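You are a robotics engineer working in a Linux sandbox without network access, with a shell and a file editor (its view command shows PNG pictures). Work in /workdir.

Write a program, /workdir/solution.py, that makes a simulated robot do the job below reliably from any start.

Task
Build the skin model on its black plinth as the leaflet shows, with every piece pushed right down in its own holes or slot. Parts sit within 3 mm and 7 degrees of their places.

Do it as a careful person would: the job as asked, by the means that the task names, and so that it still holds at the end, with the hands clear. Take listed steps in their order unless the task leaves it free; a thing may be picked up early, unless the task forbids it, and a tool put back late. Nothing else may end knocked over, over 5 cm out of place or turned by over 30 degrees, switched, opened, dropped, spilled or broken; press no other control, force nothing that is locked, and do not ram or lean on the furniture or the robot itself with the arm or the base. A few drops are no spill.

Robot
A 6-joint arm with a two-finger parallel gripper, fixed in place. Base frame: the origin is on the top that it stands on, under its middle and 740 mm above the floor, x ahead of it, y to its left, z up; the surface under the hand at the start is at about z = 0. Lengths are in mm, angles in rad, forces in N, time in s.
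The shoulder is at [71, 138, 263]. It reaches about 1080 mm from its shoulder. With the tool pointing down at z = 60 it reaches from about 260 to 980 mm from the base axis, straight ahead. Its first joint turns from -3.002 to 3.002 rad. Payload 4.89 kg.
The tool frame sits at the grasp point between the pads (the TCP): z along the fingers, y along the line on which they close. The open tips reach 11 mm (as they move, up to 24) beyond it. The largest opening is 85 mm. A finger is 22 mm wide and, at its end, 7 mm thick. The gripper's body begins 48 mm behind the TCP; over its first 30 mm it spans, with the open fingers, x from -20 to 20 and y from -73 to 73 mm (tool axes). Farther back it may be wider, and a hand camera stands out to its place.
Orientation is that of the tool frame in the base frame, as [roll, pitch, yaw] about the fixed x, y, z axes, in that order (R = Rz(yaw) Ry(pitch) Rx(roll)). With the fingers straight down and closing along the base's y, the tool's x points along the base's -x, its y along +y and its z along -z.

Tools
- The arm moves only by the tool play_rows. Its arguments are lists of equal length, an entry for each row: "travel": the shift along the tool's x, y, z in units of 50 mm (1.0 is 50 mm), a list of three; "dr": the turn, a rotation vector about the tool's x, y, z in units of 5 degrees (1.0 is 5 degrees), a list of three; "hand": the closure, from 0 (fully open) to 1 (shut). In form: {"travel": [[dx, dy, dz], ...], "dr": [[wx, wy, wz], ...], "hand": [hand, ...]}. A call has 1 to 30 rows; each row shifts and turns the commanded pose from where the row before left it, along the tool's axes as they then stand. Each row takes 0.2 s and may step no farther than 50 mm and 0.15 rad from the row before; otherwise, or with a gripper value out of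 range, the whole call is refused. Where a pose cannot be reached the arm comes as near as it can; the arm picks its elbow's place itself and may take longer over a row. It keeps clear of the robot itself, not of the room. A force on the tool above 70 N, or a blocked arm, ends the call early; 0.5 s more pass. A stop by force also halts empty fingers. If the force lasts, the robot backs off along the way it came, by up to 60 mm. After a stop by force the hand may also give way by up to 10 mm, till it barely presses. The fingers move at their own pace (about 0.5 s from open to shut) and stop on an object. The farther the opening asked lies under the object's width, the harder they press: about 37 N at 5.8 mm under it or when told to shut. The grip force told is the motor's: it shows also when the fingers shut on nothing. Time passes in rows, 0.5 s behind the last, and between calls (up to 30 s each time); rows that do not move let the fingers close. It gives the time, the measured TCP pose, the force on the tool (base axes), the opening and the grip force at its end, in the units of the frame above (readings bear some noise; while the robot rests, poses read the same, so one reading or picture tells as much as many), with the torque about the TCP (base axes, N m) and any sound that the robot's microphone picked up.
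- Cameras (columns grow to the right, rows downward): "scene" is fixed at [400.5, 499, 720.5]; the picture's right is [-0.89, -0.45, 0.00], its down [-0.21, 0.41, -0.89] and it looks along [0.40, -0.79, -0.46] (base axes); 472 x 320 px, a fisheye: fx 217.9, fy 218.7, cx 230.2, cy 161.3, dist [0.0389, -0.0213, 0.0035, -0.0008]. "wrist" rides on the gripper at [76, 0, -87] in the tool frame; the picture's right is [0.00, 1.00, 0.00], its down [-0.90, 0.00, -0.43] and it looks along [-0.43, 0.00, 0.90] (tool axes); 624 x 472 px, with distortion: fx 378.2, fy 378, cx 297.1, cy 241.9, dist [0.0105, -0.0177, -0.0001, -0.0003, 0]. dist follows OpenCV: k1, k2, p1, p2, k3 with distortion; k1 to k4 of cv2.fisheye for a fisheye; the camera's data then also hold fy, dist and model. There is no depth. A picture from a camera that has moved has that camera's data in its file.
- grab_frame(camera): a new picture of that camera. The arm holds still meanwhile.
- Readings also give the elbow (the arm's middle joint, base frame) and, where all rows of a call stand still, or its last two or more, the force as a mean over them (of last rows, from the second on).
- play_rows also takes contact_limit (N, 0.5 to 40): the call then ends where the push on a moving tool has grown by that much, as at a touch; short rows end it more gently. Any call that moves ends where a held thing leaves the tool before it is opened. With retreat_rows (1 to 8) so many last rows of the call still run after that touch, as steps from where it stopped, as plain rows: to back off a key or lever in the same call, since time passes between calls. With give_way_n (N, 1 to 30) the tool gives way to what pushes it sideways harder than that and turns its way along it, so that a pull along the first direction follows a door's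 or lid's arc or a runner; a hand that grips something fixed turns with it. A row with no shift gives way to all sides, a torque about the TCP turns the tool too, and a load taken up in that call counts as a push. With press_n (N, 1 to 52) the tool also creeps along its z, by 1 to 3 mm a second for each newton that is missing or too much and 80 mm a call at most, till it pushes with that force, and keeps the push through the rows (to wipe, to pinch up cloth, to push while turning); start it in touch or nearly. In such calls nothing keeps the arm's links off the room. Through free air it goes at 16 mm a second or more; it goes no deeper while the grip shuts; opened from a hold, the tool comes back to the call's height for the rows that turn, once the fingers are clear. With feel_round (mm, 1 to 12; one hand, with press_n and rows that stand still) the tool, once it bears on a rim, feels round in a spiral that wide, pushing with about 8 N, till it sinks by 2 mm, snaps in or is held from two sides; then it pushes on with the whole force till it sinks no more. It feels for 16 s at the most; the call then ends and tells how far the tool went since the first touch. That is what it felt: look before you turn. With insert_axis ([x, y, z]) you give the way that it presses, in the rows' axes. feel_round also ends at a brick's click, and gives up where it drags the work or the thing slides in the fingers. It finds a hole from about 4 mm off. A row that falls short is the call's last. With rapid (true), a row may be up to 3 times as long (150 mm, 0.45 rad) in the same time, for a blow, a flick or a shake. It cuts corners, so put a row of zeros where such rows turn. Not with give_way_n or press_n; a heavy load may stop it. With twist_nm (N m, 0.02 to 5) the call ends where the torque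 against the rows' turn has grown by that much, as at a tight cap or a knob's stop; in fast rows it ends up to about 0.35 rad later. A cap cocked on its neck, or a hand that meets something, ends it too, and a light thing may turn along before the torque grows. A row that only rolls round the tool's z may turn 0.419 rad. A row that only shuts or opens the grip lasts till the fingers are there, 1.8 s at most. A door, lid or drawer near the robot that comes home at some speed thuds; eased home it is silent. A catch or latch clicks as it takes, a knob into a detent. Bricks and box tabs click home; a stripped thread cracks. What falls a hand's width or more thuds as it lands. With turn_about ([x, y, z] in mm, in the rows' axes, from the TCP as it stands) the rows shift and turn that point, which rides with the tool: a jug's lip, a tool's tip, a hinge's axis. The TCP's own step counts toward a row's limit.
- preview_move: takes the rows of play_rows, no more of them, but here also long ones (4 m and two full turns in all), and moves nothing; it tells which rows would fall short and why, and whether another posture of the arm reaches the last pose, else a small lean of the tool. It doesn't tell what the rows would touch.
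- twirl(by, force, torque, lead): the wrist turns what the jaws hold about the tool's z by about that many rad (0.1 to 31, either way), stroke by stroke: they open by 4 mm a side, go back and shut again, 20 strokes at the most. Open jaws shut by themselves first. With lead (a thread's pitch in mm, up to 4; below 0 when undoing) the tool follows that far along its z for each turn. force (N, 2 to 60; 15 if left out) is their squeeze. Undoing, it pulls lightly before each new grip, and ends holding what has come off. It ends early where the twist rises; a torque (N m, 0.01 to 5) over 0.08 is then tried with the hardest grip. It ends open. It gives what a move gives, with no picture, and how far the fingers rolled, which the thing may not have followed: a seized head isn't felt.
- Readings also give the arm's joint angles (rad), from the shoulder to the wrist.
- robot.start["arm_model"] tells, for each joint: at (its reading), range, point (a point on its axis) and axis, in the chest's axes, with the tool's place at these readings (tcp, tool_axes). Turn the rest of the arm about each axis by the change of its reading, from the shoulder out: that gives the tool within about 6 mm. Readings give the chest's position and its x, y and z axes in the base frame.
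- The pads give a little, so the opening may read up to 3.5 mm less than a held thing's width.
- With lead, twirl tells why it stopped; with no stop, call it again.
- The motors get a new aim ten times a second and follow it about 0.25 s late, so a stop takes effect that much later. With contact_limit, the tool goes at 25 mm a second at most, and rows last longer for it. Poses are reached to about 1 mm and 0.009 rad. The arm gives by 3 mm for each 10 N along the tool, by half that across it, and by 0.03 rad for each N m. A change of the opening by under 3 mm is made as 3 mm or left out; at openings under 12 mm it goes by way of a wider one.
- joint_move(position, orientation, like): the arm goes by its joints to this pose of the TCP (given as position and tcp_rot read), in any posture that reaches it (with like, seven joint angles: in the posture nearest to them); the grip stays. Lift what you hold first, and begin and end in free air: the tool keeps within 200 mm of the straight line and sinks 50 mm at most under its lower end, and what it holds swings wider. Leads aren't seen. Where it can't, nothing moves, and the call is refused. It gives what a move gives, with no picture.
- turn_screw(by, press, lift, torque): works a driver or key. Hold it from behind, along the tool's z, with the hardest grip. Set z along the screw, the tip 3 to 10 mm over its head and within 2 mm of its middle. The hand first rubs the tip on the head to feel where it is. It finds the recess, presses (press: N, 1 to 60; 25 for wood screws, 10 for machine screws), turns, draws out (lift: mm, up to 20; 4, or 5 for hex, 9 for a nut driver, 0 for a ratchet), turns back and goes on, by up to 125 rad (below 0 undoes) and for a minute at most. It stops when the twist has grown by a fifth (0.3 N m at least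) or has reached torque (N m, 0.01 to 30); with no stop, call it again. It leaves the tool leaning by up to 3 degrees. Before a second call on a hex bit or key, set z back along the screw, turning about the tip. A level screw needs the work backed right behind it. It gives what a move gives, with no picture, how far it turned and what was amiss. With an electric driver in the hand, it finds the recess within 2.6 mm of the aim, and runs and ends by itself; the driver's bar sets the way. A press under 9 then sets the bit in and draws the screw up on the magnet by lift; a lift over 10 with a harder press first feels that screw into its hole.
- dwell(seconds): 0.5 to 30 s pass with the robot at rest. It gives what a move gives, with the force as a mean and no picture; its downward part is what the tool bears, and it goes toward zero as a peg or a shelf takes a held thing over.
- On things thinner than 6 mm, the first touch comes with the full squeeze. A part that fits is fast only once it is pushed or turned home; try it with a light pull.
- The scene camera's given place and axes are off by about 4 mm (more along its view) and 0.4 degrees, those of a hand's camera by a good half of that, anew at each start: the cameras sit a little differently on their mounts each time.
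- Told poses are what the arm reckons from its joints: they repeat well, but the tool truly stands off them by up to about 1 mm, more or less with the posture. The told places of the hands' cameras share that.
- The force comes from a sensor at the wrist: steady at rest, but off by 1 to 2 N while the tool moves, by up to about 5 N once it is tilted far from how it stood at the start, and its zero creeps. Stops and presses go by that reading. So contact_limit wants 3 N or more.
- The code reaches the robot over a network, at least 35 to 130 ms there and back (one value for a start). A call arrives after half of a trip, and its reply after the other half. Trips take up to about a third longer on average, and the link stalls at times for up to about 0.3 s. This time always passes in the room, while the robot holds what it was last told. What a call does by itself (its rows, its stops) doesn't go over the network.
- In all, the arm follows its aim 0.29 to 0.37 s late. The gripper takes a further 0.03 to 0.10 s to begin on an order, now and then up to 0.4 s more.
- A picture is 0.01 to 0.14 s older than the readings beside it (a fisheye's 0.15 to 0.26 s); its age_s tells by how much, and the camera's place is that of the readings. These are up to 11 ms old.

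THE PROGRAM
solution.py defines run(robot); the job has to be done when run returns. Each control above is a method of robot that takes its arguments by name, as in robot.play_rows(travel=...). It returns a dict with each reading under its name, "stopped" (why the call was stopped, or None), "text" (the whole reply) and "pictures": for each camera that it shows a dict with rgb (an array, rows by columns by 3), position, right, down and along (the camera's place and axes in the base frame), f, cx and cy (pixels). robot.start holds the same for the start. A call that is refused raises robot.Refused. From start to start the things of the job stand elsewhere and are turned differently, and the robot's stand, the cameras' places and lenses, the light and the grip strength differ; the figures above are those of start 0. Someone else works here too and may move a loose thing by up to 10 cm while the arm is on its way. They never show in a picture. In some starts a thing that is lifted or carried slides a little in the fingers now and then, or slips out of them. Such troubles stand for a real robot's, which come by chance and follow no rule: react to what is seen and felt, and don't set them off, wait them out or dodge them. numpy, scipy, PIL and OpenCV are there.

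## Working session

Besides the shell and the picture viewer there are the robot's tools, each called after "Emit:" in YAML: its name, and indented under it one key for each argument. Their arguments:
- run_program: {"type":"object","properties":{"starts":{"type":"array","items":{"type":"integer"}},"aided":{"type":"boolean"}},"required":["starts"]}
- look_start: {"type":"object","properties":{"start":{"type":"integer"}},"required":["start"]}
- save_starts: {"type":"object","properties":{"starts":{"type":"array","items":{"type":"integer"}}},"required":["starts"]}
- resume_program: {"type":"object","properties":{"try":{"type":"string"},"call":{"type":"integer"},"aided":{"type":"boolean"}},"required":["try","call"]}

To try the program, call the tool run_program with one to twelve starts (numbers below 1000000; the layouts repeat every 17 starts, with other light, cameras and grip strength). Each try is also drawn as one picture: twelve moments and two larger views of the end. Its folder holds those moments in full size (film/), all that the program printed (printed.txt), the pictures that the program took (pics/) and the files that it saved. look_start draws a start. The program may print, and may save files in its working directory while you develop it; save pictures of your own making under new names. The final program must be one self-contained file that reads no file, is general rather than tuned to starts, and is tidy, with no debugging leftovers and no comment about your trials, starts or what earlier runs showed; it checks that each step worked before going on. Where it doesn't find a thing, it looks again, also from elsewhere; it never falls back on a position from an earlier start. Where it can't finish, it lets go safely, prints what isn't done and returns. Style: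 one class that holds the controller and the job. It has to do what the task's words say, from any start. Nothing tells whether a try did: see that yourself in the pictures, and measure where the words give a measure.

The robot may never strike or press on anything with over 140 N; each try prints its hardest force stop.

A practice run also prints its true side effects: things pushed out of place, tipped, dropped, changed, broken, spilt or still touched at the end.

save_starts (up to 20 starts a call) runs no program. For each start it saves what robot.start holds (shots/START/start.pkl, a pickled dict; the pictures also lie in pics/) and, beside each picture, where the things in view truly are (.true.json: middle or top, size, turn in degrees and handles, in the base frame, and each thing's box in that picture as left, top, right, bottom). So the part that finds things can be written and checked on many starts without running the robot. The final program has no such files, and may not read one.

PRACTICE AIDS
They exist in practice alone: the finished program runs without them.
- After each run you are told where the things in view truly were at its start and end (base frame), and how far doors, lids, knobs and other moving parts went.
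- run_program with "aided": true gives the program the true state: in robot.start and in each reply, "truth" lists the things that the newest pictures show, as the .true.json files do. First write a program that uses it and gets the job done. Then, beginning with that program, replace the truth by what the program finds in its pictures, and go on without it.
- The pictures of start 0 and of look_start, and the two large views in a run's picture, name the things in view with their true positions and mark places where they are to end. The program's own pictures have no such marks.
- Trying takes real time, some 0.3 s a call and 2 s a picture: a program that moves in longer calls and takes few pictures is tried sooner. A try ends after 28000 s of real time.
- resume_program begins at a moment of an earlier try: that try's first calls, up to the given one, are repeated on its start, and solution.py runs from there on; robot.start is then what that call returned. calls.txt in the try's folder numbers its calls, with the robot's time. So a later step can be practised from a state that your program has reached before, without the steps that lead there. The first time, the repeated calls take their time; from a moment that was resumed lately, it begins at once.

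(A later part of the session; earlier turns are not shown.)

View /workdir/start0/pics/000_scene.png

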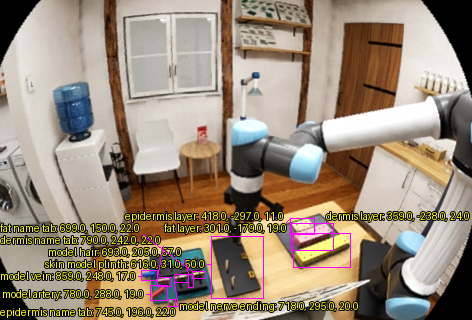

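Emit:
run_program:
  starts: [0,2,5,7]
  aided: true

```text
start 0: the program ran to its end; ended at 361 s after 174 calls; force stops 0; side effects: none; picture: runs/012_start0/film.png
truly, at the start (base frame, mm): skin model plinth middle [616.0, 31.0, 50.0], turned -48.0 degrees; fat layer middle [301.0, -179.0, 19.0], turned 45.0 degrees; dermis layer middle [359.0, -238.0, 24.0], turned 45.0 degrees; epidermis layer middle [418.0, -297.0, 11.0], turned 45.0 degrees; model artery middle [780.0, 288.0, 19.0], turned -14.0 degrees; model vein middle [859.0, 248.0, 17.0], turned -52.0 degrees; model sweat gland middle [821.0, 104.0, 23.0], turned -175.0 degrees; model mole middle [749.0, 88.0, 17.0], turned 66.0 degrees; model oil gland middle [834.0, 188.0, 24.0], turned -90.0 degrees; model nerve ending middle [718.0, 295.0, 20.0], turned 41.0 degrees; model hair middle [668.0, 181.0, 57.0], turned 45.0 degrees; model hair middle [693.0, 205.0, 57.0], turned 45.0 degrees; model hair middle [718.0, 230.0, 57.0], turned 45.0 degrees; epidermis name tab middle [745.0, 196.0, 22.0], turned 45.0 degrees; dermis name tab middle [790.0, 242.0, 22.0], turned 45.0 degrees; fat name tab middle [699.0, 150.0, 22.0], turned 45.0 degrees
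truly, at the end (base frame, mm): skin model plinth middle [611.0, 32.0, 50.0], turned -47.0 degrees; fat layer middle [626.0, 45.0, 33.0], turned -47.0 degrees; dermis layer middle [600.0, 72.0, 68.0], turned -47.0 degrees; epidermis layer middle [522.0, 60.0, 37.0], turned -39.0 degrees; model artery middle [780.0, 288.0, 19.0], turned -14.0 degrees; model vein middle [859.0, 248.0, 17.0], turned -52.0 degrees; model nerve ending middle [718.0, 295.0, 20.0], turned 41.0 degrees; model hair middle [693.0, 205.0, 57.0], turned 45.0 degrees; epidermis name tab middle [745.0, 196.0, 22.0], turned 45.0 degrees; dermis name tab middle [790.0, 242.0, 22.0], turned 45.0 degrees; fat name tab middle [699.0, 150.0, 22.0], turned 45.0 degrees; skin model leaflet middle [391.0, 215.0, 133.0], turned 38.0 degrees
Trying again: the epidermis layer slipped out of the fingers.
Trying again: the epidermis layer cannot be grasped where it lies.
Trying again: the epidermis layer cannot be grasped where it lies.
Trying again: the epidermis layer cannot be grasped where it lies.
Trying again: the epidermis layer cannot be grasped where it lies.
Trying again: the epidermis layer cannot be grasped where it lies.
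Trying again: the epidermis layer cannot be grasped where it lies.
Trying again: the epidermis layer cannot be grasped where it lies.
Not done: epidermis layer

start 2: the program ran to its end; ended at 865 s after 472 calls; force stops 0; side effects: sk leaflet is still touched; picture: runs/012_start2/film.png
truly, at the start (base frame, mm): skin model plinth middle [611.0, 13.0, 50.0], turned 82.0 degrees; fat layer middle [747.0, -271.0, 19.0], turned 135.0 degrees; dermis layer middle [806.0, -212.0, 24.0], turned 135.0 degrees; epidermis layer middle [865.0, -154.0, 11.0], turned 135.0 degrees; model artery middle [308.0, 344.0, 15.0], turned -65.0 degrees; model vein middle [433.0, 283.0, 21.0], turned 4.0 degrees; model sweat gland middle [460.0, 213.0, 23.0], turned 57.0 degrees; model mole middle [499.0, 193.0, 17.0], turned 38.0 degrees; model oil gland middle [196.0, 251.0, 18.0], turned 19.0 degrees; model nerve ending middle [268.0, 187.0, 24.0], turned -44.0 degrees; model hair middle [376.0, 96.0, 57.0], turned 133.0 degrees; model hair middle [352.0, 122.0, 57.0], turned 133.0 degrees; model hair middle [328.0, 147.0, 57.0], turned 133.0 degrees; epidermis name tab middle [363.0, 173.0, 22.0], turned 133.0 degrees; dermis name tab middle [319.0, 221.0, 22.0], turned 133.0 degrees; fat name tab middle [407.0, 125.0, 22.0], turned 133.0 degrees
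truly, at the end (base frame, mm): skin model plinth middle [607.0, 14.0, 50.0], turned 81.0 degrees; fat layer middle [586.0, 18.0, 33.0], turned 81.0 degrees; dermis layer middle [580.0, -20.0, 68.0], turned 81.0 degrees; epidermis layer middle [574.0, -60.0, 95.0], turned 81.0 degrees; model vein middle [602.0, 124.0, 51.0], turned 81.0 degrees; model nerve ending middle [268.0, 187.0, 24.0], turned -44.0 degrees; model hair middle [376.0, 96.0, 57.0], turned 133.0 degrees; epidermis name tab middle [363.0, 173.0, 22.0], turned 133.0 degrees; dermis name tab middle [319.0, 221.0, 22.0], turned 133.0 degrees; fat name tab middle [407.0, 125.0, 22.0], turned 133.0 degrees; skin model leaflet middle [434.0, -261.0, 133.0], turned 132.0 degrees
Trying again: the mole does not go into its place.
Trying again: the mole does not go into its place.
Trying again: the mole does not go into its place.
Trying again: the mole does not go into its place.
Trying again: the mole does not go into its place.
Trying again: the mole does not go into its place.
Trying again: the mole does not go into its place.
Trying again: the mole does not go into its place.
Not done: mole
 slide_leaflet
    self.set_gap(0)
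    ~~~~~~~~~~~~^^^
  File "solution.py", line 991, in set_gap
    self.play([self.aim] * 2)
    ~~~~~~~~~^^^^^^^^^^^^^^^^
  File "solution.py", line 934, in play
    self.note_drop()
    ~~~~~~~~~~~~~~^^
  File "solution.py", line 942, in note_drop
    raise RuntimeError(f"the {name} slipped out of the fingers")
RuntimeError: the mole slipped out of the fingers

start 5: the program ran to its end; ended at 898 s after 469 calls; force stops 0; side effects: sk nerve is still touched; picture: runs/012_start5/film.png
truly, at the start (base frame, mm): skin model plinth middle [407.0, -438.0, 50.0], turned -170.0 degrees; fat layer middle [333.0, -723.0, 19.0], turned 91.0 degrees; dermis layer middle [416.0, -721.0, 24.0], turned 91.0 degrees; epidermis layer middle [499.0, -719.0, 11.0], turned 91.0 degrees; model artery middle [474.0, -104.0, 21.0], turned -12.0 degrees; model vein middle [442.0, 26.0, 15.0], turned 70.0 degrees; model sweat gland middle [518.0, -209.0, 23.0], turned 139.0 degrees; model mole middle [472.0, -219.0, 17.0], turned -63.0 degrees; model oil gland middle [361.0, -91.0, 22.0], turned -104.0 degrees; model nerve ending middle [435.0, -59.0, 26.0], turned 90.0 degrees; model hair middle [345.0, -200.0, 57.0], turned 90.0 degrees; model hair middle [345.0, -165.0, 57.0], turned 90.0 degrees; model hair middle [345.0, -130.0, 57.0], turned 90.0 degrees; epidermis name tab middle [388.0, -135.0, 22.0], turned 90.0 degrees; dermis name tab middle [388.0, -70.0, 22.0], turned 90.0 degrees; fat name tab middle [388.0, -200.0, 22.0], turned 90.0 degrees
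truly, at the end (base frame, mm): skin model plinth middle [408.0, -438.0, 50.0], turned -170.0 degrees; fat layer middle [412.0, -457.0, 33.0], turned -171.0 degrees; dermis layer middle [409.0, -555.0, 49.0], turned 84.0 degrees; epidermis layer middle [353.0, -656.0, 21.0], turned 154.0 degrees; model artery middle [337.0, -470.0, 51.0], turned -170.0 degrees; model vein middle [305.0, -474.0, 51.0], turned 9.0 degrees; model oil gland middle [425.0, -534.0, 81.0], turned -70.0 degrees; model nerve ending middle [398.0, -470.0, 120.0], turned 130.0 degrees; model hair middle [345.0, -200.0, 57.0], turned 90.0 degrees; model hair middle [345.0, -165.0, 57.0], turned 90.0 degrees; epidermis name tab middle [388.0, -135.0, 22.0], turned 90.0 degrees; fat name tab middle [388.0, -200.0, 22.0], turned 90.0 degrees; skin model leaflet middle [121.0, -434.0, 133.0], turned 93.0 degrees; layer tray middle [416.0, -721.0, 7.0], turned 91.0 degrees; model parts tray middle [420.0, -130.0, 18.0], turned 90.0 degrees
Trying again: the nerve ending does not go into its place.
Trying again: the nerve ending does not go into its place.
Trying again: the nerve ending does not go into its place.
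Trying again: the nerve ending does not go into its place.
Trying again: the nerve ending does not go into its place.
Trying again: the nerve ending does not go into its place.
Trying again: the nerve ending does not go into its place.
Not done: nerve ending

start 7: the program ran to its end; ended at 1256 s after 618 calls; force stops 0; side effects: sk leaflet is still touched; picture: runs/012_start7/film.png
truly, at the start (base frame, mm): skin model plinth middle [528.0, -39.0, 50.0], turned 135.0 degrees; fat layer middle [297.0, -185.0, 19.0], turned 46.0 degrees; dermis layer middle [357.0, -243.0, 24.0], turned 46.0 degrees; epidermis layer middle [416.0, -301.0, 11.0], turned 46.0 degrees; model artery middle [736.0, 319.0, 15.0], turned -57.0 degrees; model vein middle [932.0, 255.0, 15.0], turned 162.0 degrees; model sweat gland middle [776.0, 77.0, 12.0], turned -130.0 degrees; model mole middle [832.0, 109.0, 17.0], turned -41.0 degrees; model oil gland middle [783.0, 287.0, 22.0], turned 85.0 degrees; model nerve ending middle [810.0, 162.0, 26.0], turned -118.0 degrees; model hair middle [668.0, 180.0, 57.0], turned 45.0 degrees; model hair middle [693.0, 205.0, 57.0], turned 45.0 degrees; model hair middle [718.0, 230.0, 57.0], turned 45.0 degrees; epidermis name tab middle [745.0, 196.0, 22.0], turned 45.0 degrees; dermis name tab middle [791.0, 242.0, 22.0], turned 45.0 degrees; fat name tab middle [699.0, 150.0, 22.0], turned 45.0 degrees
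truly, at the end (base frame, mm): skin model plinth middle [518.0, -45.0, 50.0], turned 132.0 degrees; fat layer middle [503.0, -59.0, 33.0], turned 133.0 degrees; dermis layer middle [529.0, -86.0, 68.0], turned 132.0 degrees; epidermis layer middle [555.0, -116.0, 95.0], turned 132.0 degrees; model artery middle [452.0, -4.0, 51.0], turned 133.0 degrees; model vein middle [430.0, 20.0, 51.0], turned -48.0 degrees; model sweat gland middle [776.0, 77.0, 12.0], turned -130.0 degrees; model oil gland middle [518.0, -56.0, 94.0], turned 83.0 degrees; model nerve ending middle [565.0, 211.0, 9.0], turned 147.0 degrees; model hair middle [668.0, 180.0, 57.0], turned 45.0 degrees; model hair middle [693.0, 205.0, 57.0], turned 45.0 degrees; model hair middle [718.0, 230.0, 57.0], turned 45.0 degrees; epidermis name tab middle [745.0, 196.0, 22.0], turned 45.0 degrees; dermis name tab middle [791.0, 242.0, 22.0], turned 45.0 degrees; fat name tab middle [699.0, 150.0, 22.0], turned 45.0 degrees; skin model leaflet middle [437.0, 253.0, 133.0], turned 41.0 degrees
Trying again: the mole does not go into its place.
Trying again: the mole does not go into its place.
Trying again: the mole does not go into its place.
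Trying again: the nerve ending does not go into its place.
Trying again: the nerve ending does not go into its place.
Trying again: the nerve ending does not go into its place.
Trying again: the nerve ending does not go into its place.
Trying again: the nerve ending does not go into its place.
Trying again: the nerve ending does not go into its place.
Not done: nerve ending
eaflet
    self.set_gap(0)
    ~~~~~~~~~~~~^^^
  File "solution.py", line 991, in set_gap
    self.play([self.aim] * 2)
    ~~~~~~~~~^^^^^^^^^^^^^^^^
  File "solution.py", line 934, in play
    self.note_drop()
    ~~~~~~~~~~~~~~^^
  File "solution.py", line 942, in note_drop
    raise RuntimeError(f"the {name} slipped out of the fingers")
RuntimeError: the nerve ending slipped out of the fingers
```

```bash
cd /workdir && ls runs | tail -5 && cat runs/012_start2/dev.txt | cut -c1-260 | head -150
```

```text
011_start8
012_start0
012_start2
012_start5
012_start7
[9] search parts tray True [385.  197.9  17.7] yaw 133.1 tilt 0.0 best 0.56 
[9] search plinth True [610.5  11.6  49.3] yaw 82.4 tilt 0.0 best 0.60 
[9] search layer tray True [ 811.9 -223.6    6.5] yaw 134.5 tilt 0.1 best 0.54 
[9] search leaflet True [ 395.5 -220.   132. ] yaw 131.2 tilt 0.0 best 0.90 
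[17] search fat layer True [ 748.3 -270.3   21.8] yaw 134.9 tilt 0.0 best 0.61 
[17] search dermis layer True [ 805.3 -213.1   26.8] yaw 134.9 tilt 0.0 best 0.57 
[17] search epidermis layer False  best 0.33 
[17] calibrate d[ 0.7  -1.55 -4.2 ] r[-0.01  0.01 -0.2 ] 
[25] confirm parts tray True v11 [382.5 199.1  17.8] yaw 133.0 tilt 0.0 d[ 1.04 -0.19  0.57] r[ 0.01 -0.   -0.01] m[0.8  0.63 0.76 0.72] n[345 358 352 336] 
[25] search fat tab True [407.1 125.9  22.2] yaw 132.7 tilt 0.5 best 0.84 
[25] search dermis tab True [318.3 221.   22.1] yaw 132.9 tilt 0.2 best 0.84 
[25] search epidermis tab True [362.5 173.6  22.2] yaw 132.8 tilt 0.1 best 0.60 
[25] search third hair True [375.6  97.   57.6] yaw 133.0 tilt 0.4 best 0.93 
[25] search second hair True [351.8 122.6  58.1] yaw 133.0 tilt 0.5 best 0.92 
[25] search first hair True [327.8 148.   58. ] yaw 133.0 tilt 0.3 best 0.91 
[25] search sweat gland True [459.8 213.3  22.3] yaw -60.1 tilt 0.0 best 0.95 
[25] search nerve ending True [267.7 187.3  26.2] yaw -30.5 tilt 0.0 best 0.96 
[25] search oil gland True [195.3 251.2  18.4] yaw -149.8 tilt 0.0 best 0.96 
[25] search mole True [498.4 193.4  17.7] yaw 120.3 tilt 0.0 best 0.99 
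[25] search vein True [432.  284.1  20.7] yaw 3.8 tilt 0.0 best 0.97 
[25] search artery True [307.9 345.   14.6] yaw 115.0 tilt 0.0 best 0.97 
[25] leaflet_aside span [-1.74  3.14] d[-58.   0.   0.] r[-0. -0.  0.] 
[29] confirm leaflet True v13 [ 396.2 -216.   132.7] yaw 131.7 tilt 0.2 d[ 2.95 -2.58  1.21] r[ 0.1  -0.01 -0.17] m[0.75 0.54 0.89 0.84] n[125  96  90  36] 
[40] confirm leaflet True v15 [ 433.7 -260.6  132.9] yaw 132.3 tilt 0.1 d[ 3.98 -0.37 -0.01] r[-0.01 -0.04  0.22] m[0.9  0.69] n[ 90 124] 
[46] search epidermis layer True [ 881.7 -137.2    9. ] yaw -45.0 tilt 12.0 best 0.45 
[46] calibrate d[ 0.78 -1.54 -4.35] r[-0.01 -0.02 -0.19] 
[50] confirm plinth True v20 [611.5  13.6  49.7] yaw 82.1 tilt 0.1 d[-0.4  -0.27  0.17] r[-0.01 -0.   -0.03] m[0.97 0.91 0.98 0.92] n[236 221  73  72] 
[54] confirm fat layer True v22 [ 747.7 -270.4   19.5] yaw 134.9 tilt 0.0 d[-0.06 -0.03 -0.05] r[ 0.02 -0.04 -0.  ] m[0.98 0.96 0.88 0.96 0.93] n[150 140 135 105 157] 
[57] confirm fat layer True v23 [ 747.7 -270.3   19.5] yaw 134.9 tilt 0.0 d[-0.   -0.06 -0.03] r[ 0.   -0.   -0.01] m[0.9  0.88 0.96 0.93] n[121 135 105 157] 
[59] settle [-0.49  0.21  0.41] [-0.11 -0.06  0.09] 
[60] lower left -0.1 F [0.4 0.9 0.1] 
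[61] grasp fat layer gap 56.0 lean 0 cost 1.9 tool [-38.5   0.   45.4] yaw -0.0 tilt 180.0 (9s)
[64] check_hold v24 gap 56.0 foot(tool) [ 0.07  0.09 -0.15] rot [-0.02 -0.01  0.09] m[0.83] n[111] m[0.83] n[111] slid [ 0.2  0.1 -0.3] -0.1 
[64] confirm plinth True v24 [611.5  13.4  49.6] yaw 82.1 tilt 0.1 d[-0.19 -0.03 -0.14] r[-0.    0.01  0.01] m[0.97 0.98 0.91 0.96] n[170 236 221  73] 
[65] settle [0.09 0.02 0.23] [0.07 0.24 0.15] 
[66]    rows {'contact_limit': 5.0} z 101.6 F [1.7, 0.1, -3.1] gap 56.0 | stopped in row 15: the force on the tool changed by as much as was asked; the commanded pose now lies on the row's line, as far along as the tool got | 
[66] lower left 40.1 F [ 1.7  0.1 -3.1] (5s)
[67]    rows {'press_n': 12, 'feel_round': 4} z 63.5 F [0.2, 0.0, -0.9] gap 56.0 | stopped in row 5: it sank and bears again, or is held from two sides; the commanded pose is now the measured one | 
[69]    rows {'contact_limit': 5.0} z 63.5 F [0.8, 0.3, -2.3] gap 56.0 | stopped in row 1: the force on the tool changed by as much as was asked; the commanded pose now lies on the row's line, as far along as the tool got | 
[69] lower left 2.0 F [ 0.8  0.3 -2.3] 
[70]    rows {'press_n': 15} z 63.2 F [0.0, 0.3, 6.6] gap 56.0 | None | 
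[73] release fat layer d[ 1.41  3.22 -0.48] r[ 0.02  0.3  -0.54] 
[77] confirm fat layer True v26 [587.3  18.   33.7] yaw 81.7 tilt 0.0 d[-0.14  0.29  1.06] r[-0.07 -0.3   0.07] m[0.91 0.97] n[144 137] 
[77] confirm plinth True v26 [607.9  14.3  49.7] yaw 81.1 tilt 0.1 d[0.4  3.68 0.15] r[-0.   -0.   -1.08] m[0.39 0.32 0.97 0.98 0.91] n[221 225 170 230 189] 
[77] is_seated fat layer True v26 mid [ 0.5 -0.1  0.4] tilt 0.0 t=157.7 real 171 
[81] confirm dermis layer True v28 [ 805.7 -212.1   24.3] yaw 135.0 tilt 0.0 d[ 0.07  0.08 -0.24] r[-0.02 -0.01  0.03] m[0.9  0.94 0.65 0.85 0.92] n[184 184 200 193 187] 
[84] confirm dermis layer True v29 [ 805.7 -212.    24.3] yaw 135.0 tilt 0.0 d[ 0.07 -0.03 -0.02] r[-0.   -0.    0.01] m[0.67 0.67 0.85 0.93] n[259 200 193 187] 
[85] settle [-0.25 -0.13  0.38] [ 0.06 -0.06 -0.  ] 
[86] lower left 0.2 F [0.1 0.7 0.2] 
[87] grasp dermis layer gap 56.0 lean 0 cost 0.9 tool [-19.8   0.   38.4] yaw -0.0 tilt 180.0 (10s)
[90] check_hold v30 gap 56.0 foot(tool) [-0.18 -0.08  0.  ] rot [-0.14 -0.15  0.27] m[0.59] n[264] m[0.54] n[264] slid [-0.2 -0.4 -0.1] -0.1 
[90] confirm plinth True v30 [607.7  14.3  49.7] yaw 81.0 tilt 0.1 d[ 0.01  0.19 -0.04] r[ 0.01 -0.   -0.05] m[0.96 0.89 0.81 0.97] n[106 222 221  93] 
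[92] settle [ 0.08 -0.22 -0.27] [ 0.18 -0.02 -0.21] 
[93] lower left 2.0 F [ 2.9 -0.2 -0.6] (6s)
[94]    rows {'press_n': 15} z 87.0 F [-3.5, 1.0, 12.8] gap 56.0 | None | 
[97] release dermis layer d[-0.14 -0.26  0.21] r[-0.11 -0.24 -0.15] 
[101] confirm dermis layer True v32 [580.8 -19.4  68.1] yaw 81.0 tilt 0.0 d[ 0.11  0.59 -0.27] r[0.05 0.25 0.1 ] m[0.91 0.87] n[177 173] 
[101] confirm plinth True v32 [607.6  14.3  49.4] yaw 81.0 tilt 0.1 d[-0.05  0.09 -0.3 ] r[ 0.01  0.   -0.04] m[0.98 0.92 0.96 0.89 0.79] n[168 220 105 222 201] 
[101] is_seated dermis layer True v32 mid [0.  0.2 0.2] tilt 0.0 t=198.7 real 214 
[105] confirm epidermis layer False v34 [ 883.1 -135.9   11.7] yaw -45.1 tilt 0.0 d[ 0. -0.  0.] r[ 0.  0. -0.] m[0.33 0.33] n[174 171] 
[112] search epidermis layer True [ 864.2 -153.    11.6] yaw 135.1 tilt 0.0 best 0.98 
[116] confirm epidermis layer True v39 [ 864.5 -153.2   10.9] yaw 135.1 tilt 0.0 d[-0.31 -0.04 -0.7 ] r[-0.    0.    0.02] m[0.85 0.92 0.97 0.95] n[172 170 150 150] 
[119] confirm epidermis layer True v40 [ 864.4 -153.3   11.1] yaw 135.1 tilt 0.0 d[0.01 0.17 0.19] r[-0.    0.   -0.02] m[0.78 0.88 0.81 0.96] n[205 170 172 150] 
[122] settle [-0.19  0.21  0.45] [-0.22  0.07 -0.08] 
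[123] lower left -0.3 F [-0.4  0.8  0. ] 
[124] grasp epidermis layer gap 56.0 lean 0 cost 4.1 tool [ 0.2 -0.  29.4] yaw -0.0 tilt 180.0 (9s)
[127] check_hold v41 gap 56.0 foot(tool) [ 0.08 -0.3   0.02] rot [-0.06 -0.2   0.06] m[0.65] n[221] m[0.68] n[221] slid [ 0.4 -0.5 -0.4] 0.0 
[127] confirm plinth True v41 [607.6  14.3  49.3] yaw 81.0 tilt 0.1 d[ 0.02 -0.02 -0.12] r[0.01 0.   0.03] m[0.96 0.96 0.89 0.98] n[191 105 222 168] 
[129] settle [-0.27 -0.21 -0.1 ] [ 0.17 -0.14  0.35] (3s)
[130]    rows {'contact_limit': 5.0} z 117.0 F [0.6, 1.0, 0.1] gap 56.0 | stopped in row 5: the force on the tool changed by as much as was asked; the commanded pose now lies on the row's line, as far along as the tool got | 
[130] lower left 2.3 F [0.6 1.  0.1] (4s)
[131]    rows {'press_n': 15} z 117.0 F [-1.3, 3.5, 12.7] gap 56.0 | None | 
[134] release epidermis layer d[-0.16 -0.45  0.4 ] r[-0.17 -0.19  0.24] 
[138] confirm epidermis layer True v43 [574.7 -59.3  95.1] yaw 81.5 tilt 0.0 d[-0.18  0.55 -0.09] r[0.09 0.2  0.23] m[0.87 0.76] n[170 169] 
[138] confirm plinth True v43 [607.7  14.3  49.2] yaw 81.0 tilt 0.1 d[-0.01 -0.04 -0.1 ] r[ 0.01  0.   -0.01] m[0.91 0.92 0.96 0.96 0.89] n[111 217 191 105 222] 
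[138] is_seated epidermis layer True v43 mid [-0.3  0.1  0.4] tilt 0.0 t=260.1 real 277 
[142] confirm artery True v45 [308.  344.8  14.2] yaw 114.8 tilt 0.0 d[-0.24 -0.07 -0.43] r[ 0.   -0.   -0.21] m[0.9  0.99 0.98 0.94] n[79 84 55 37] 
[145] confirm artery True v46 [308.  344.7  14.1] yaw 114.8 tilt 0.0 d[-0.1   0.04 -0.14] r[-0.   -0.    0.04] m[0.97 0.96 0.9  0.98] n[64 84 79 55] 
[147] settle [ 0.28  0.46 -0.59] [-0.16  0.27  0.01] 
[148] lower left 0.4 F [-0.4  0.8  0.6] 
[149] grasp artery gap 53.9 lean 10 cost 1.2 tool [ 2.4  0.  35.1] yaw 180.0 tilt 170.0 (8s)
[152] check_hold v47 gap 53.9 foot(tool) [-0.33  0.    0.14] rot [-0.01 -0.81  0.01] m[0.65] n[68] m[0.63] n[74] slid [-2.2 -0.   0. ] -5.7 
[152] confirm fat layer True v47 [586.9  18.   33.4] yaw 81.6 tilt 0.0 d[-0.05  0.21  0.32] r[-0.03  0.   -0.05] m[0.96 0.   0.   0.99] n[65  0  0 51] 
[155] settle [ 0.28  0.04 -0.26] [-0.01  0.21  0.01] (3s)
[156] lower left 1.3 F [-1.5  0.5  3.3] (4s)
[157]    rows {'press_n': 15} z 71.6 F [-1.9, 2.0, 15.8] gap 53.9 | None | 
[160] release artery d[-0.37 -0.46 -0.65] r[ 0.26  0.16 -0.01] 
[164] confirm artery True v49 [598.3  92.   50.3] yaw 81.6 tilt 0.0 d[0.22 0.   0.17] r[-0.27 -0.16  0.03] m[0.93 0.85] n[52 77] 
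[164] confirm fat layer True v49 [587.2  18.1  33.3] yaw 81.6 tilt 0.0 d[ 0.14 -0.26 -0.14] r[0.   0.   0.05] m[0.92 0.86 1.   0.   0.  ] n[52 78 33  0  0] 
[164] is_seated artery True v49 mid [-0.3 -0.3 -0.3] tilt 0.0 t=306.4 real 325 
[168] confirm vein True v51 [432.2 283.9  20.5] yaw 3.8 tilt 0.0 d[ 0.13 -0.23 -0.25] r[ 0.   -0.   -0.03] m[0.85 0.93 0.87 0.98] n[75 56 57 51] 
[171] confirm vein True v52 [431.6 283.9  20.6] yaw 3.7 tilt 4.9 d[-1.81  0.    0.16] r[-0.    4.86 -0.05] m[0.94 0.84 0.92 0.87] n[84 75 56 57] 
[172] settle [-0.28  0.41 -0.97] [ 0.11 -0.26 -0.19] 
[173] lower left 0.0 F [-0.3  0.2  0.8] 
[174] grasp vein gap 53.9 lean 5 cost 1.1 tool [ 0.   0.  35.4] yaw 180.0 tilt 180.0 (9s)
[177] check_hold v53 gap 53.9 foot(tool) [-0.37 -0.01 -0.04] rot [-0.06 -0.24  0.07] m[0.77] n[80] m[0.76] n[84] slid [-0.9  0.   1.1] 0.7 
[177] confirm fat layer True v53 [586.9  17.8  33.7] yaw 81.5 tilt 0.0 d[-0.33  0.21  0.4 ] r[-0.   -0.   -0.11] m[0.98 1.   0.   0.  ] n[47 31  0  0] 
[180] settle [-0.05 -0.44 -0.24] [ 0.05  0.15 -0.08] (3s)
[181]    rows {'contact_limit': 5.0} z 72.4 F [0.7, 0.3, 0.3] gap 53.9 | stopped in row 5: the force on the tool changed by as much as was asked; the commanded pose now lies on the row's line, as far along as the tool got | 
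[181] lower left 2.2 F [0.7 0.3 0.3] (6s)
[182]    rows {'press_n': 15} z 72.0 F [-3.0, -1.2, 14.2] gap 53.9 | None | 
[185] release vein d[-0.67 -0.25 -0.04] r[-0.03  0.26  0.04] (3s)
[189] confirm vein True v55 [602.7 125.   50.1] yaw 81.6 tilt 0.0 d[ 1.04  0.44 -0.85] r[ 0.03 -0.26  0.1 ] m[0.91 0.88] n[73 76] 
[189] confirm fat layer True v55 [586.6  18.9  33.5] yaw 81.1 tilt 0.0 d[ 0.99  0.5  -0.24] r[ 0.    0.   -0.39] m[1.   0.89 0.   0.   0.  ] n[ 6 38  0  0  0] 
[189] is_seated vein True v55 mid [-0.6  0.4 -0.6] tilt 0.0 t=348.9 real 374 
[193] confirm mole True v57 [498.4 193.2  17.7] yaw 120.3 tilt 0.0 d[-0.18  0.06  0.  ] r[0. 0. 0.] m[0.96 0.99 0.99 0.93] n[32 32 11 41] 
[196] confirm mole True v58 [498.5 193.2  17.5] yaw 120.3 tilt 0.0 d[-0.05 -0.01 -0.19] r[-0. -0.  0.] m[1.   0.98 0.99 0.99] n[36 32 32 11] 
[198] settle [-0.38  0.33 -0.16] [-0.   -0.24  0.26] 
[199] lower left 0.3 F [-0.6  0.8  0.7] 
[200] grasp mole gap 16.8 lean 0 cost 5.5 tool [ 0.   0.  37.8] yaw 120.0 tilt 180.0 (7s)
[204] check_hold v59 gap 16.8 foot(tool) [ 1.7  -0.05 -3.39] rot [-0.01  0.   -0.  ] m[0.65] n[27] m[0.92] n[27] slid [ 1.7 -0.1 -3.4] 0.0 
[204] confirm epidermis layer True v59 [574.7 -59.3  95.2] yaw 81.4 tilt 0.0 d[ 0.04 -0.06  0.1 ] r[-0.    0.   -0.08] m[0.67 0.78 0.87 0.8 ] n[173 169 170 153] 
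[206] settle [-0.24 -0.07  0.06] [ 0.24 -0.08  0.  ] 
[207]    rows {'contact_limit': 5.0} z 141.3 F [-0.1, 0.8, 0.6] gap 16.8 | stopped in row 2: the force on the tool changed by as much as was asked; the commanded pose now lies on the row's line, as far along as the tool got | 
[207] lower left 18.3 F [-0.1  0.8  0.6] (3s)
[208]    rows {'press_n': 12, 'feel_round': 4} z 129.1 F [-0.5, 0.2, 1.5] gap 16.8 | stopped in row 5: it sank and bears again, or is held from two sides; the commanded pose is now the measured one | 
[210]    rows {'contact_limit': 5.0} z 129.1 F [-0.4, -0.1, 0.6] gap 16.8 | stopped in row 2: the force on the tool changed by as much as was asked; the commanded pose now lies on the row's line, as far along as the tool got | 
[210] lower left 6.1 F [-0.4 -0.1  0.6] (4s)
[212] check_hold v60 gap 16.8 foot(tool) [0.45 0.03 0.32] rot [-0.02 -0.15 -0.  ] m[0.85] n[27] m[0.85] n[27] slid [ 0.6  0.  -0. ] -0.6 
[212] confirm epidermis layer True v60 [574.8 -59.3  95.1] yaw 81.3 tilt 0.0 d[ 0.02 -0.01 -0.12] r[-0.    0.   -0.11] m[0.71 0.69 0.77 0.86] n[175 173 169 170] 
[213] settle [-0.1   0.4   0.16] [ 0.2  -0.08  0.12] 
[214]    rows {'contact_limit': 5.0} z 141.0 F [-0.4, 0.9, 1.0] gap 16.8 | stopped in row 3: the force on the tool changed by as much as was asked; the commanded pose now lies on the row's line, as far along as the tool got | 
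[214] lower left 17.8 F [-0.4  0.9  1. ] (3s)
[215]    rows {'press_n': 12, 'feel_round': 4} z 129.0 F [0.0, 0.9, 1.3] gap 16.8 | stopped in row 5: it sank and bears again, or is held from two sides; the commanded pose is now the measured one | 
[217]    rows {'contact_limit': 5.0} z 129.0 F [-0.3, 0.7, 1.1] gap 16.8 | stopped in row 2: the force on the tool changed by as much as was asked; the commanded pose now lies on the row's line, as far along as the tool got | 
[217] lower left 5.8 F [-0.3  0.7  1.1] (5s)
[219] check_hold v61 gap 16.8 foot(tool) [-0.3   0.   -0.23] rot [-0.02 -0.01 -0.  ] m[0.85] n[27] m[0.86] n[36] slid [10.1  0.1 -5.7] 27.0 
[219] confirm epidermis layer True v61 [574.7 -59.3  95.2] yaw 81.2 tilt 0.0 d[-0.    0.05  0.12] r[-0.   -0.   -0.08] m[0.7  0.7  0.67 0.76] n[175 175 174 169] 
[223] settle [-0.14 -0.05 -0.23] [-0.2  -0.01  0.08] (5s)
[224]    rows {'contact_limit': 5.0} z 140.8 F [-0.2, 0.3, 0.7] gap 16.8 | stopped in row 2: the force on the tool changed by as much as was asked; the commanded pose now lies on the row's line, as far along as the tool got | 
[224] lower left 17.7 F [-0.2  0.3  0.7] (3s)
[225]    rows {'press_n': 12, 'feel_round': 4} z 129.0 F [0.3, -0.1, 1.7] gap 16.8 | stopped in row 5: it sank and bears again, or is held from two sides; the commanded pose is now the measured one | 
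[227]    rows {'contact_limit': 5.0} z 128.9 F [-0.3, 0.2, 0.9] gap 16.8 | stopped in row 2: the force on the tool changed by as much as was asked; the commanded pose now lies on the row's line, as far along as the tool got | 
[227] lower left 5.8 F [-0.3  0.2  0.9] (4s)
[229] check_hold v62 gap 16.8 foot(tool) [-0.06 -0.03 -0.17] rot [ 0.01  0.1  -0.  ] m[0.89] n[27] m[0.89] n[27] slid [ 0.3 -0.  -0.8] -0.2 
[229] confirm epidermis layer True v62 [574.6 -59.1  95.5] yaw 81.1 tilt 0.0 d[0.09 0.14 0.31] r[ 0.   -0.   -0.14] m[0.72 0.69 0.71 0.63] n[175 173 175 173] 
[230] settle [ 0.28 -0.28 -0.47] [-0.03 -0.14  0.22] 
[231]    rows {'contact_limit': 5.0} z 140.6 F [-0.6, 0.2, 0.7] gap 16.8 | stopped in row 3: the force on the tool changed by as much as was asked; the commanded pose now lies on the row's line, as far along as the tool got | 
[231] lower left 17.3 F [-0.6  0.2  0.7] (3s)
[232]    rows {'press_n': 12, 'feel_round': 4} z 128.7 F [-0.2, 0.4, 1.0] gap 16.8 | stopped in row 5: it sank and bears again, or is held from two sides; the commanded pose is now the measured one | 
[234]    rows {'contact_limit': 5.0} z 128.7 F [-0.3, 0.5, 0.8] gap 16.8 | stopped in row 2: the force on the tool changed by as much as was asked; the commanded pose now lies on the row's line, as far along as the tool got | 
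[234] lower left 5.4 F [-0.3  0.5  0.8] (5s)
[235] PRINT Trying again: the mole does not go into its place.
[237] check_hold v63 gap 16.8 foot(tool) [-0.03 -0.01 -0.13] rot [-0.01  0.08 -0.  ] m[0.92] n[27] m[0.92] n[27] slid [ 0.3 -0.  -0.7] -0.2 
[237] confirm epidermis layer True v63 [574.4 -59.1  95.6] yaw 80.9 tilt 0.0 d[0.06 0.17 0.05] r[-0.    0.   -0.17] m[0.71 0.67 0.71 0.71] n[178 173 173 175] 
[239] settle [-0.03  0.34  0.01] [-0.33  0.17 -0.06] 
[240]    rows {'contact_limit': 5.0} z 139.8 F [-0.1, 1.4, -0.2] gap 16.8 | stopped in row 3: the force on the tool changed by as much as was asked; the commanded pose now lies on the row's line, as far along as the tool got | 
[240] lower left 16.6 F [-0.1  1.4 -0.2] 
[241]    rows {'press_n': 12, 'feel_round': 4} z 128.6 F [0.1, 0.2, 1.6] gap 16.8 | stopped in row 5: it sank and bears again, or is held from two sides; the commanded pose is now the measured one | 
[243]    rows {'contact_limit': 5.0} z 128.6 F [-0.3, 0.5, 0.9] gap 16.8 | stopped in row 2: the force on the tool changed by as much as was asked; the commanded pose now lies on the row's line, as far along as the tool got | 
```

View /workdir/runs/012_start2/film.png

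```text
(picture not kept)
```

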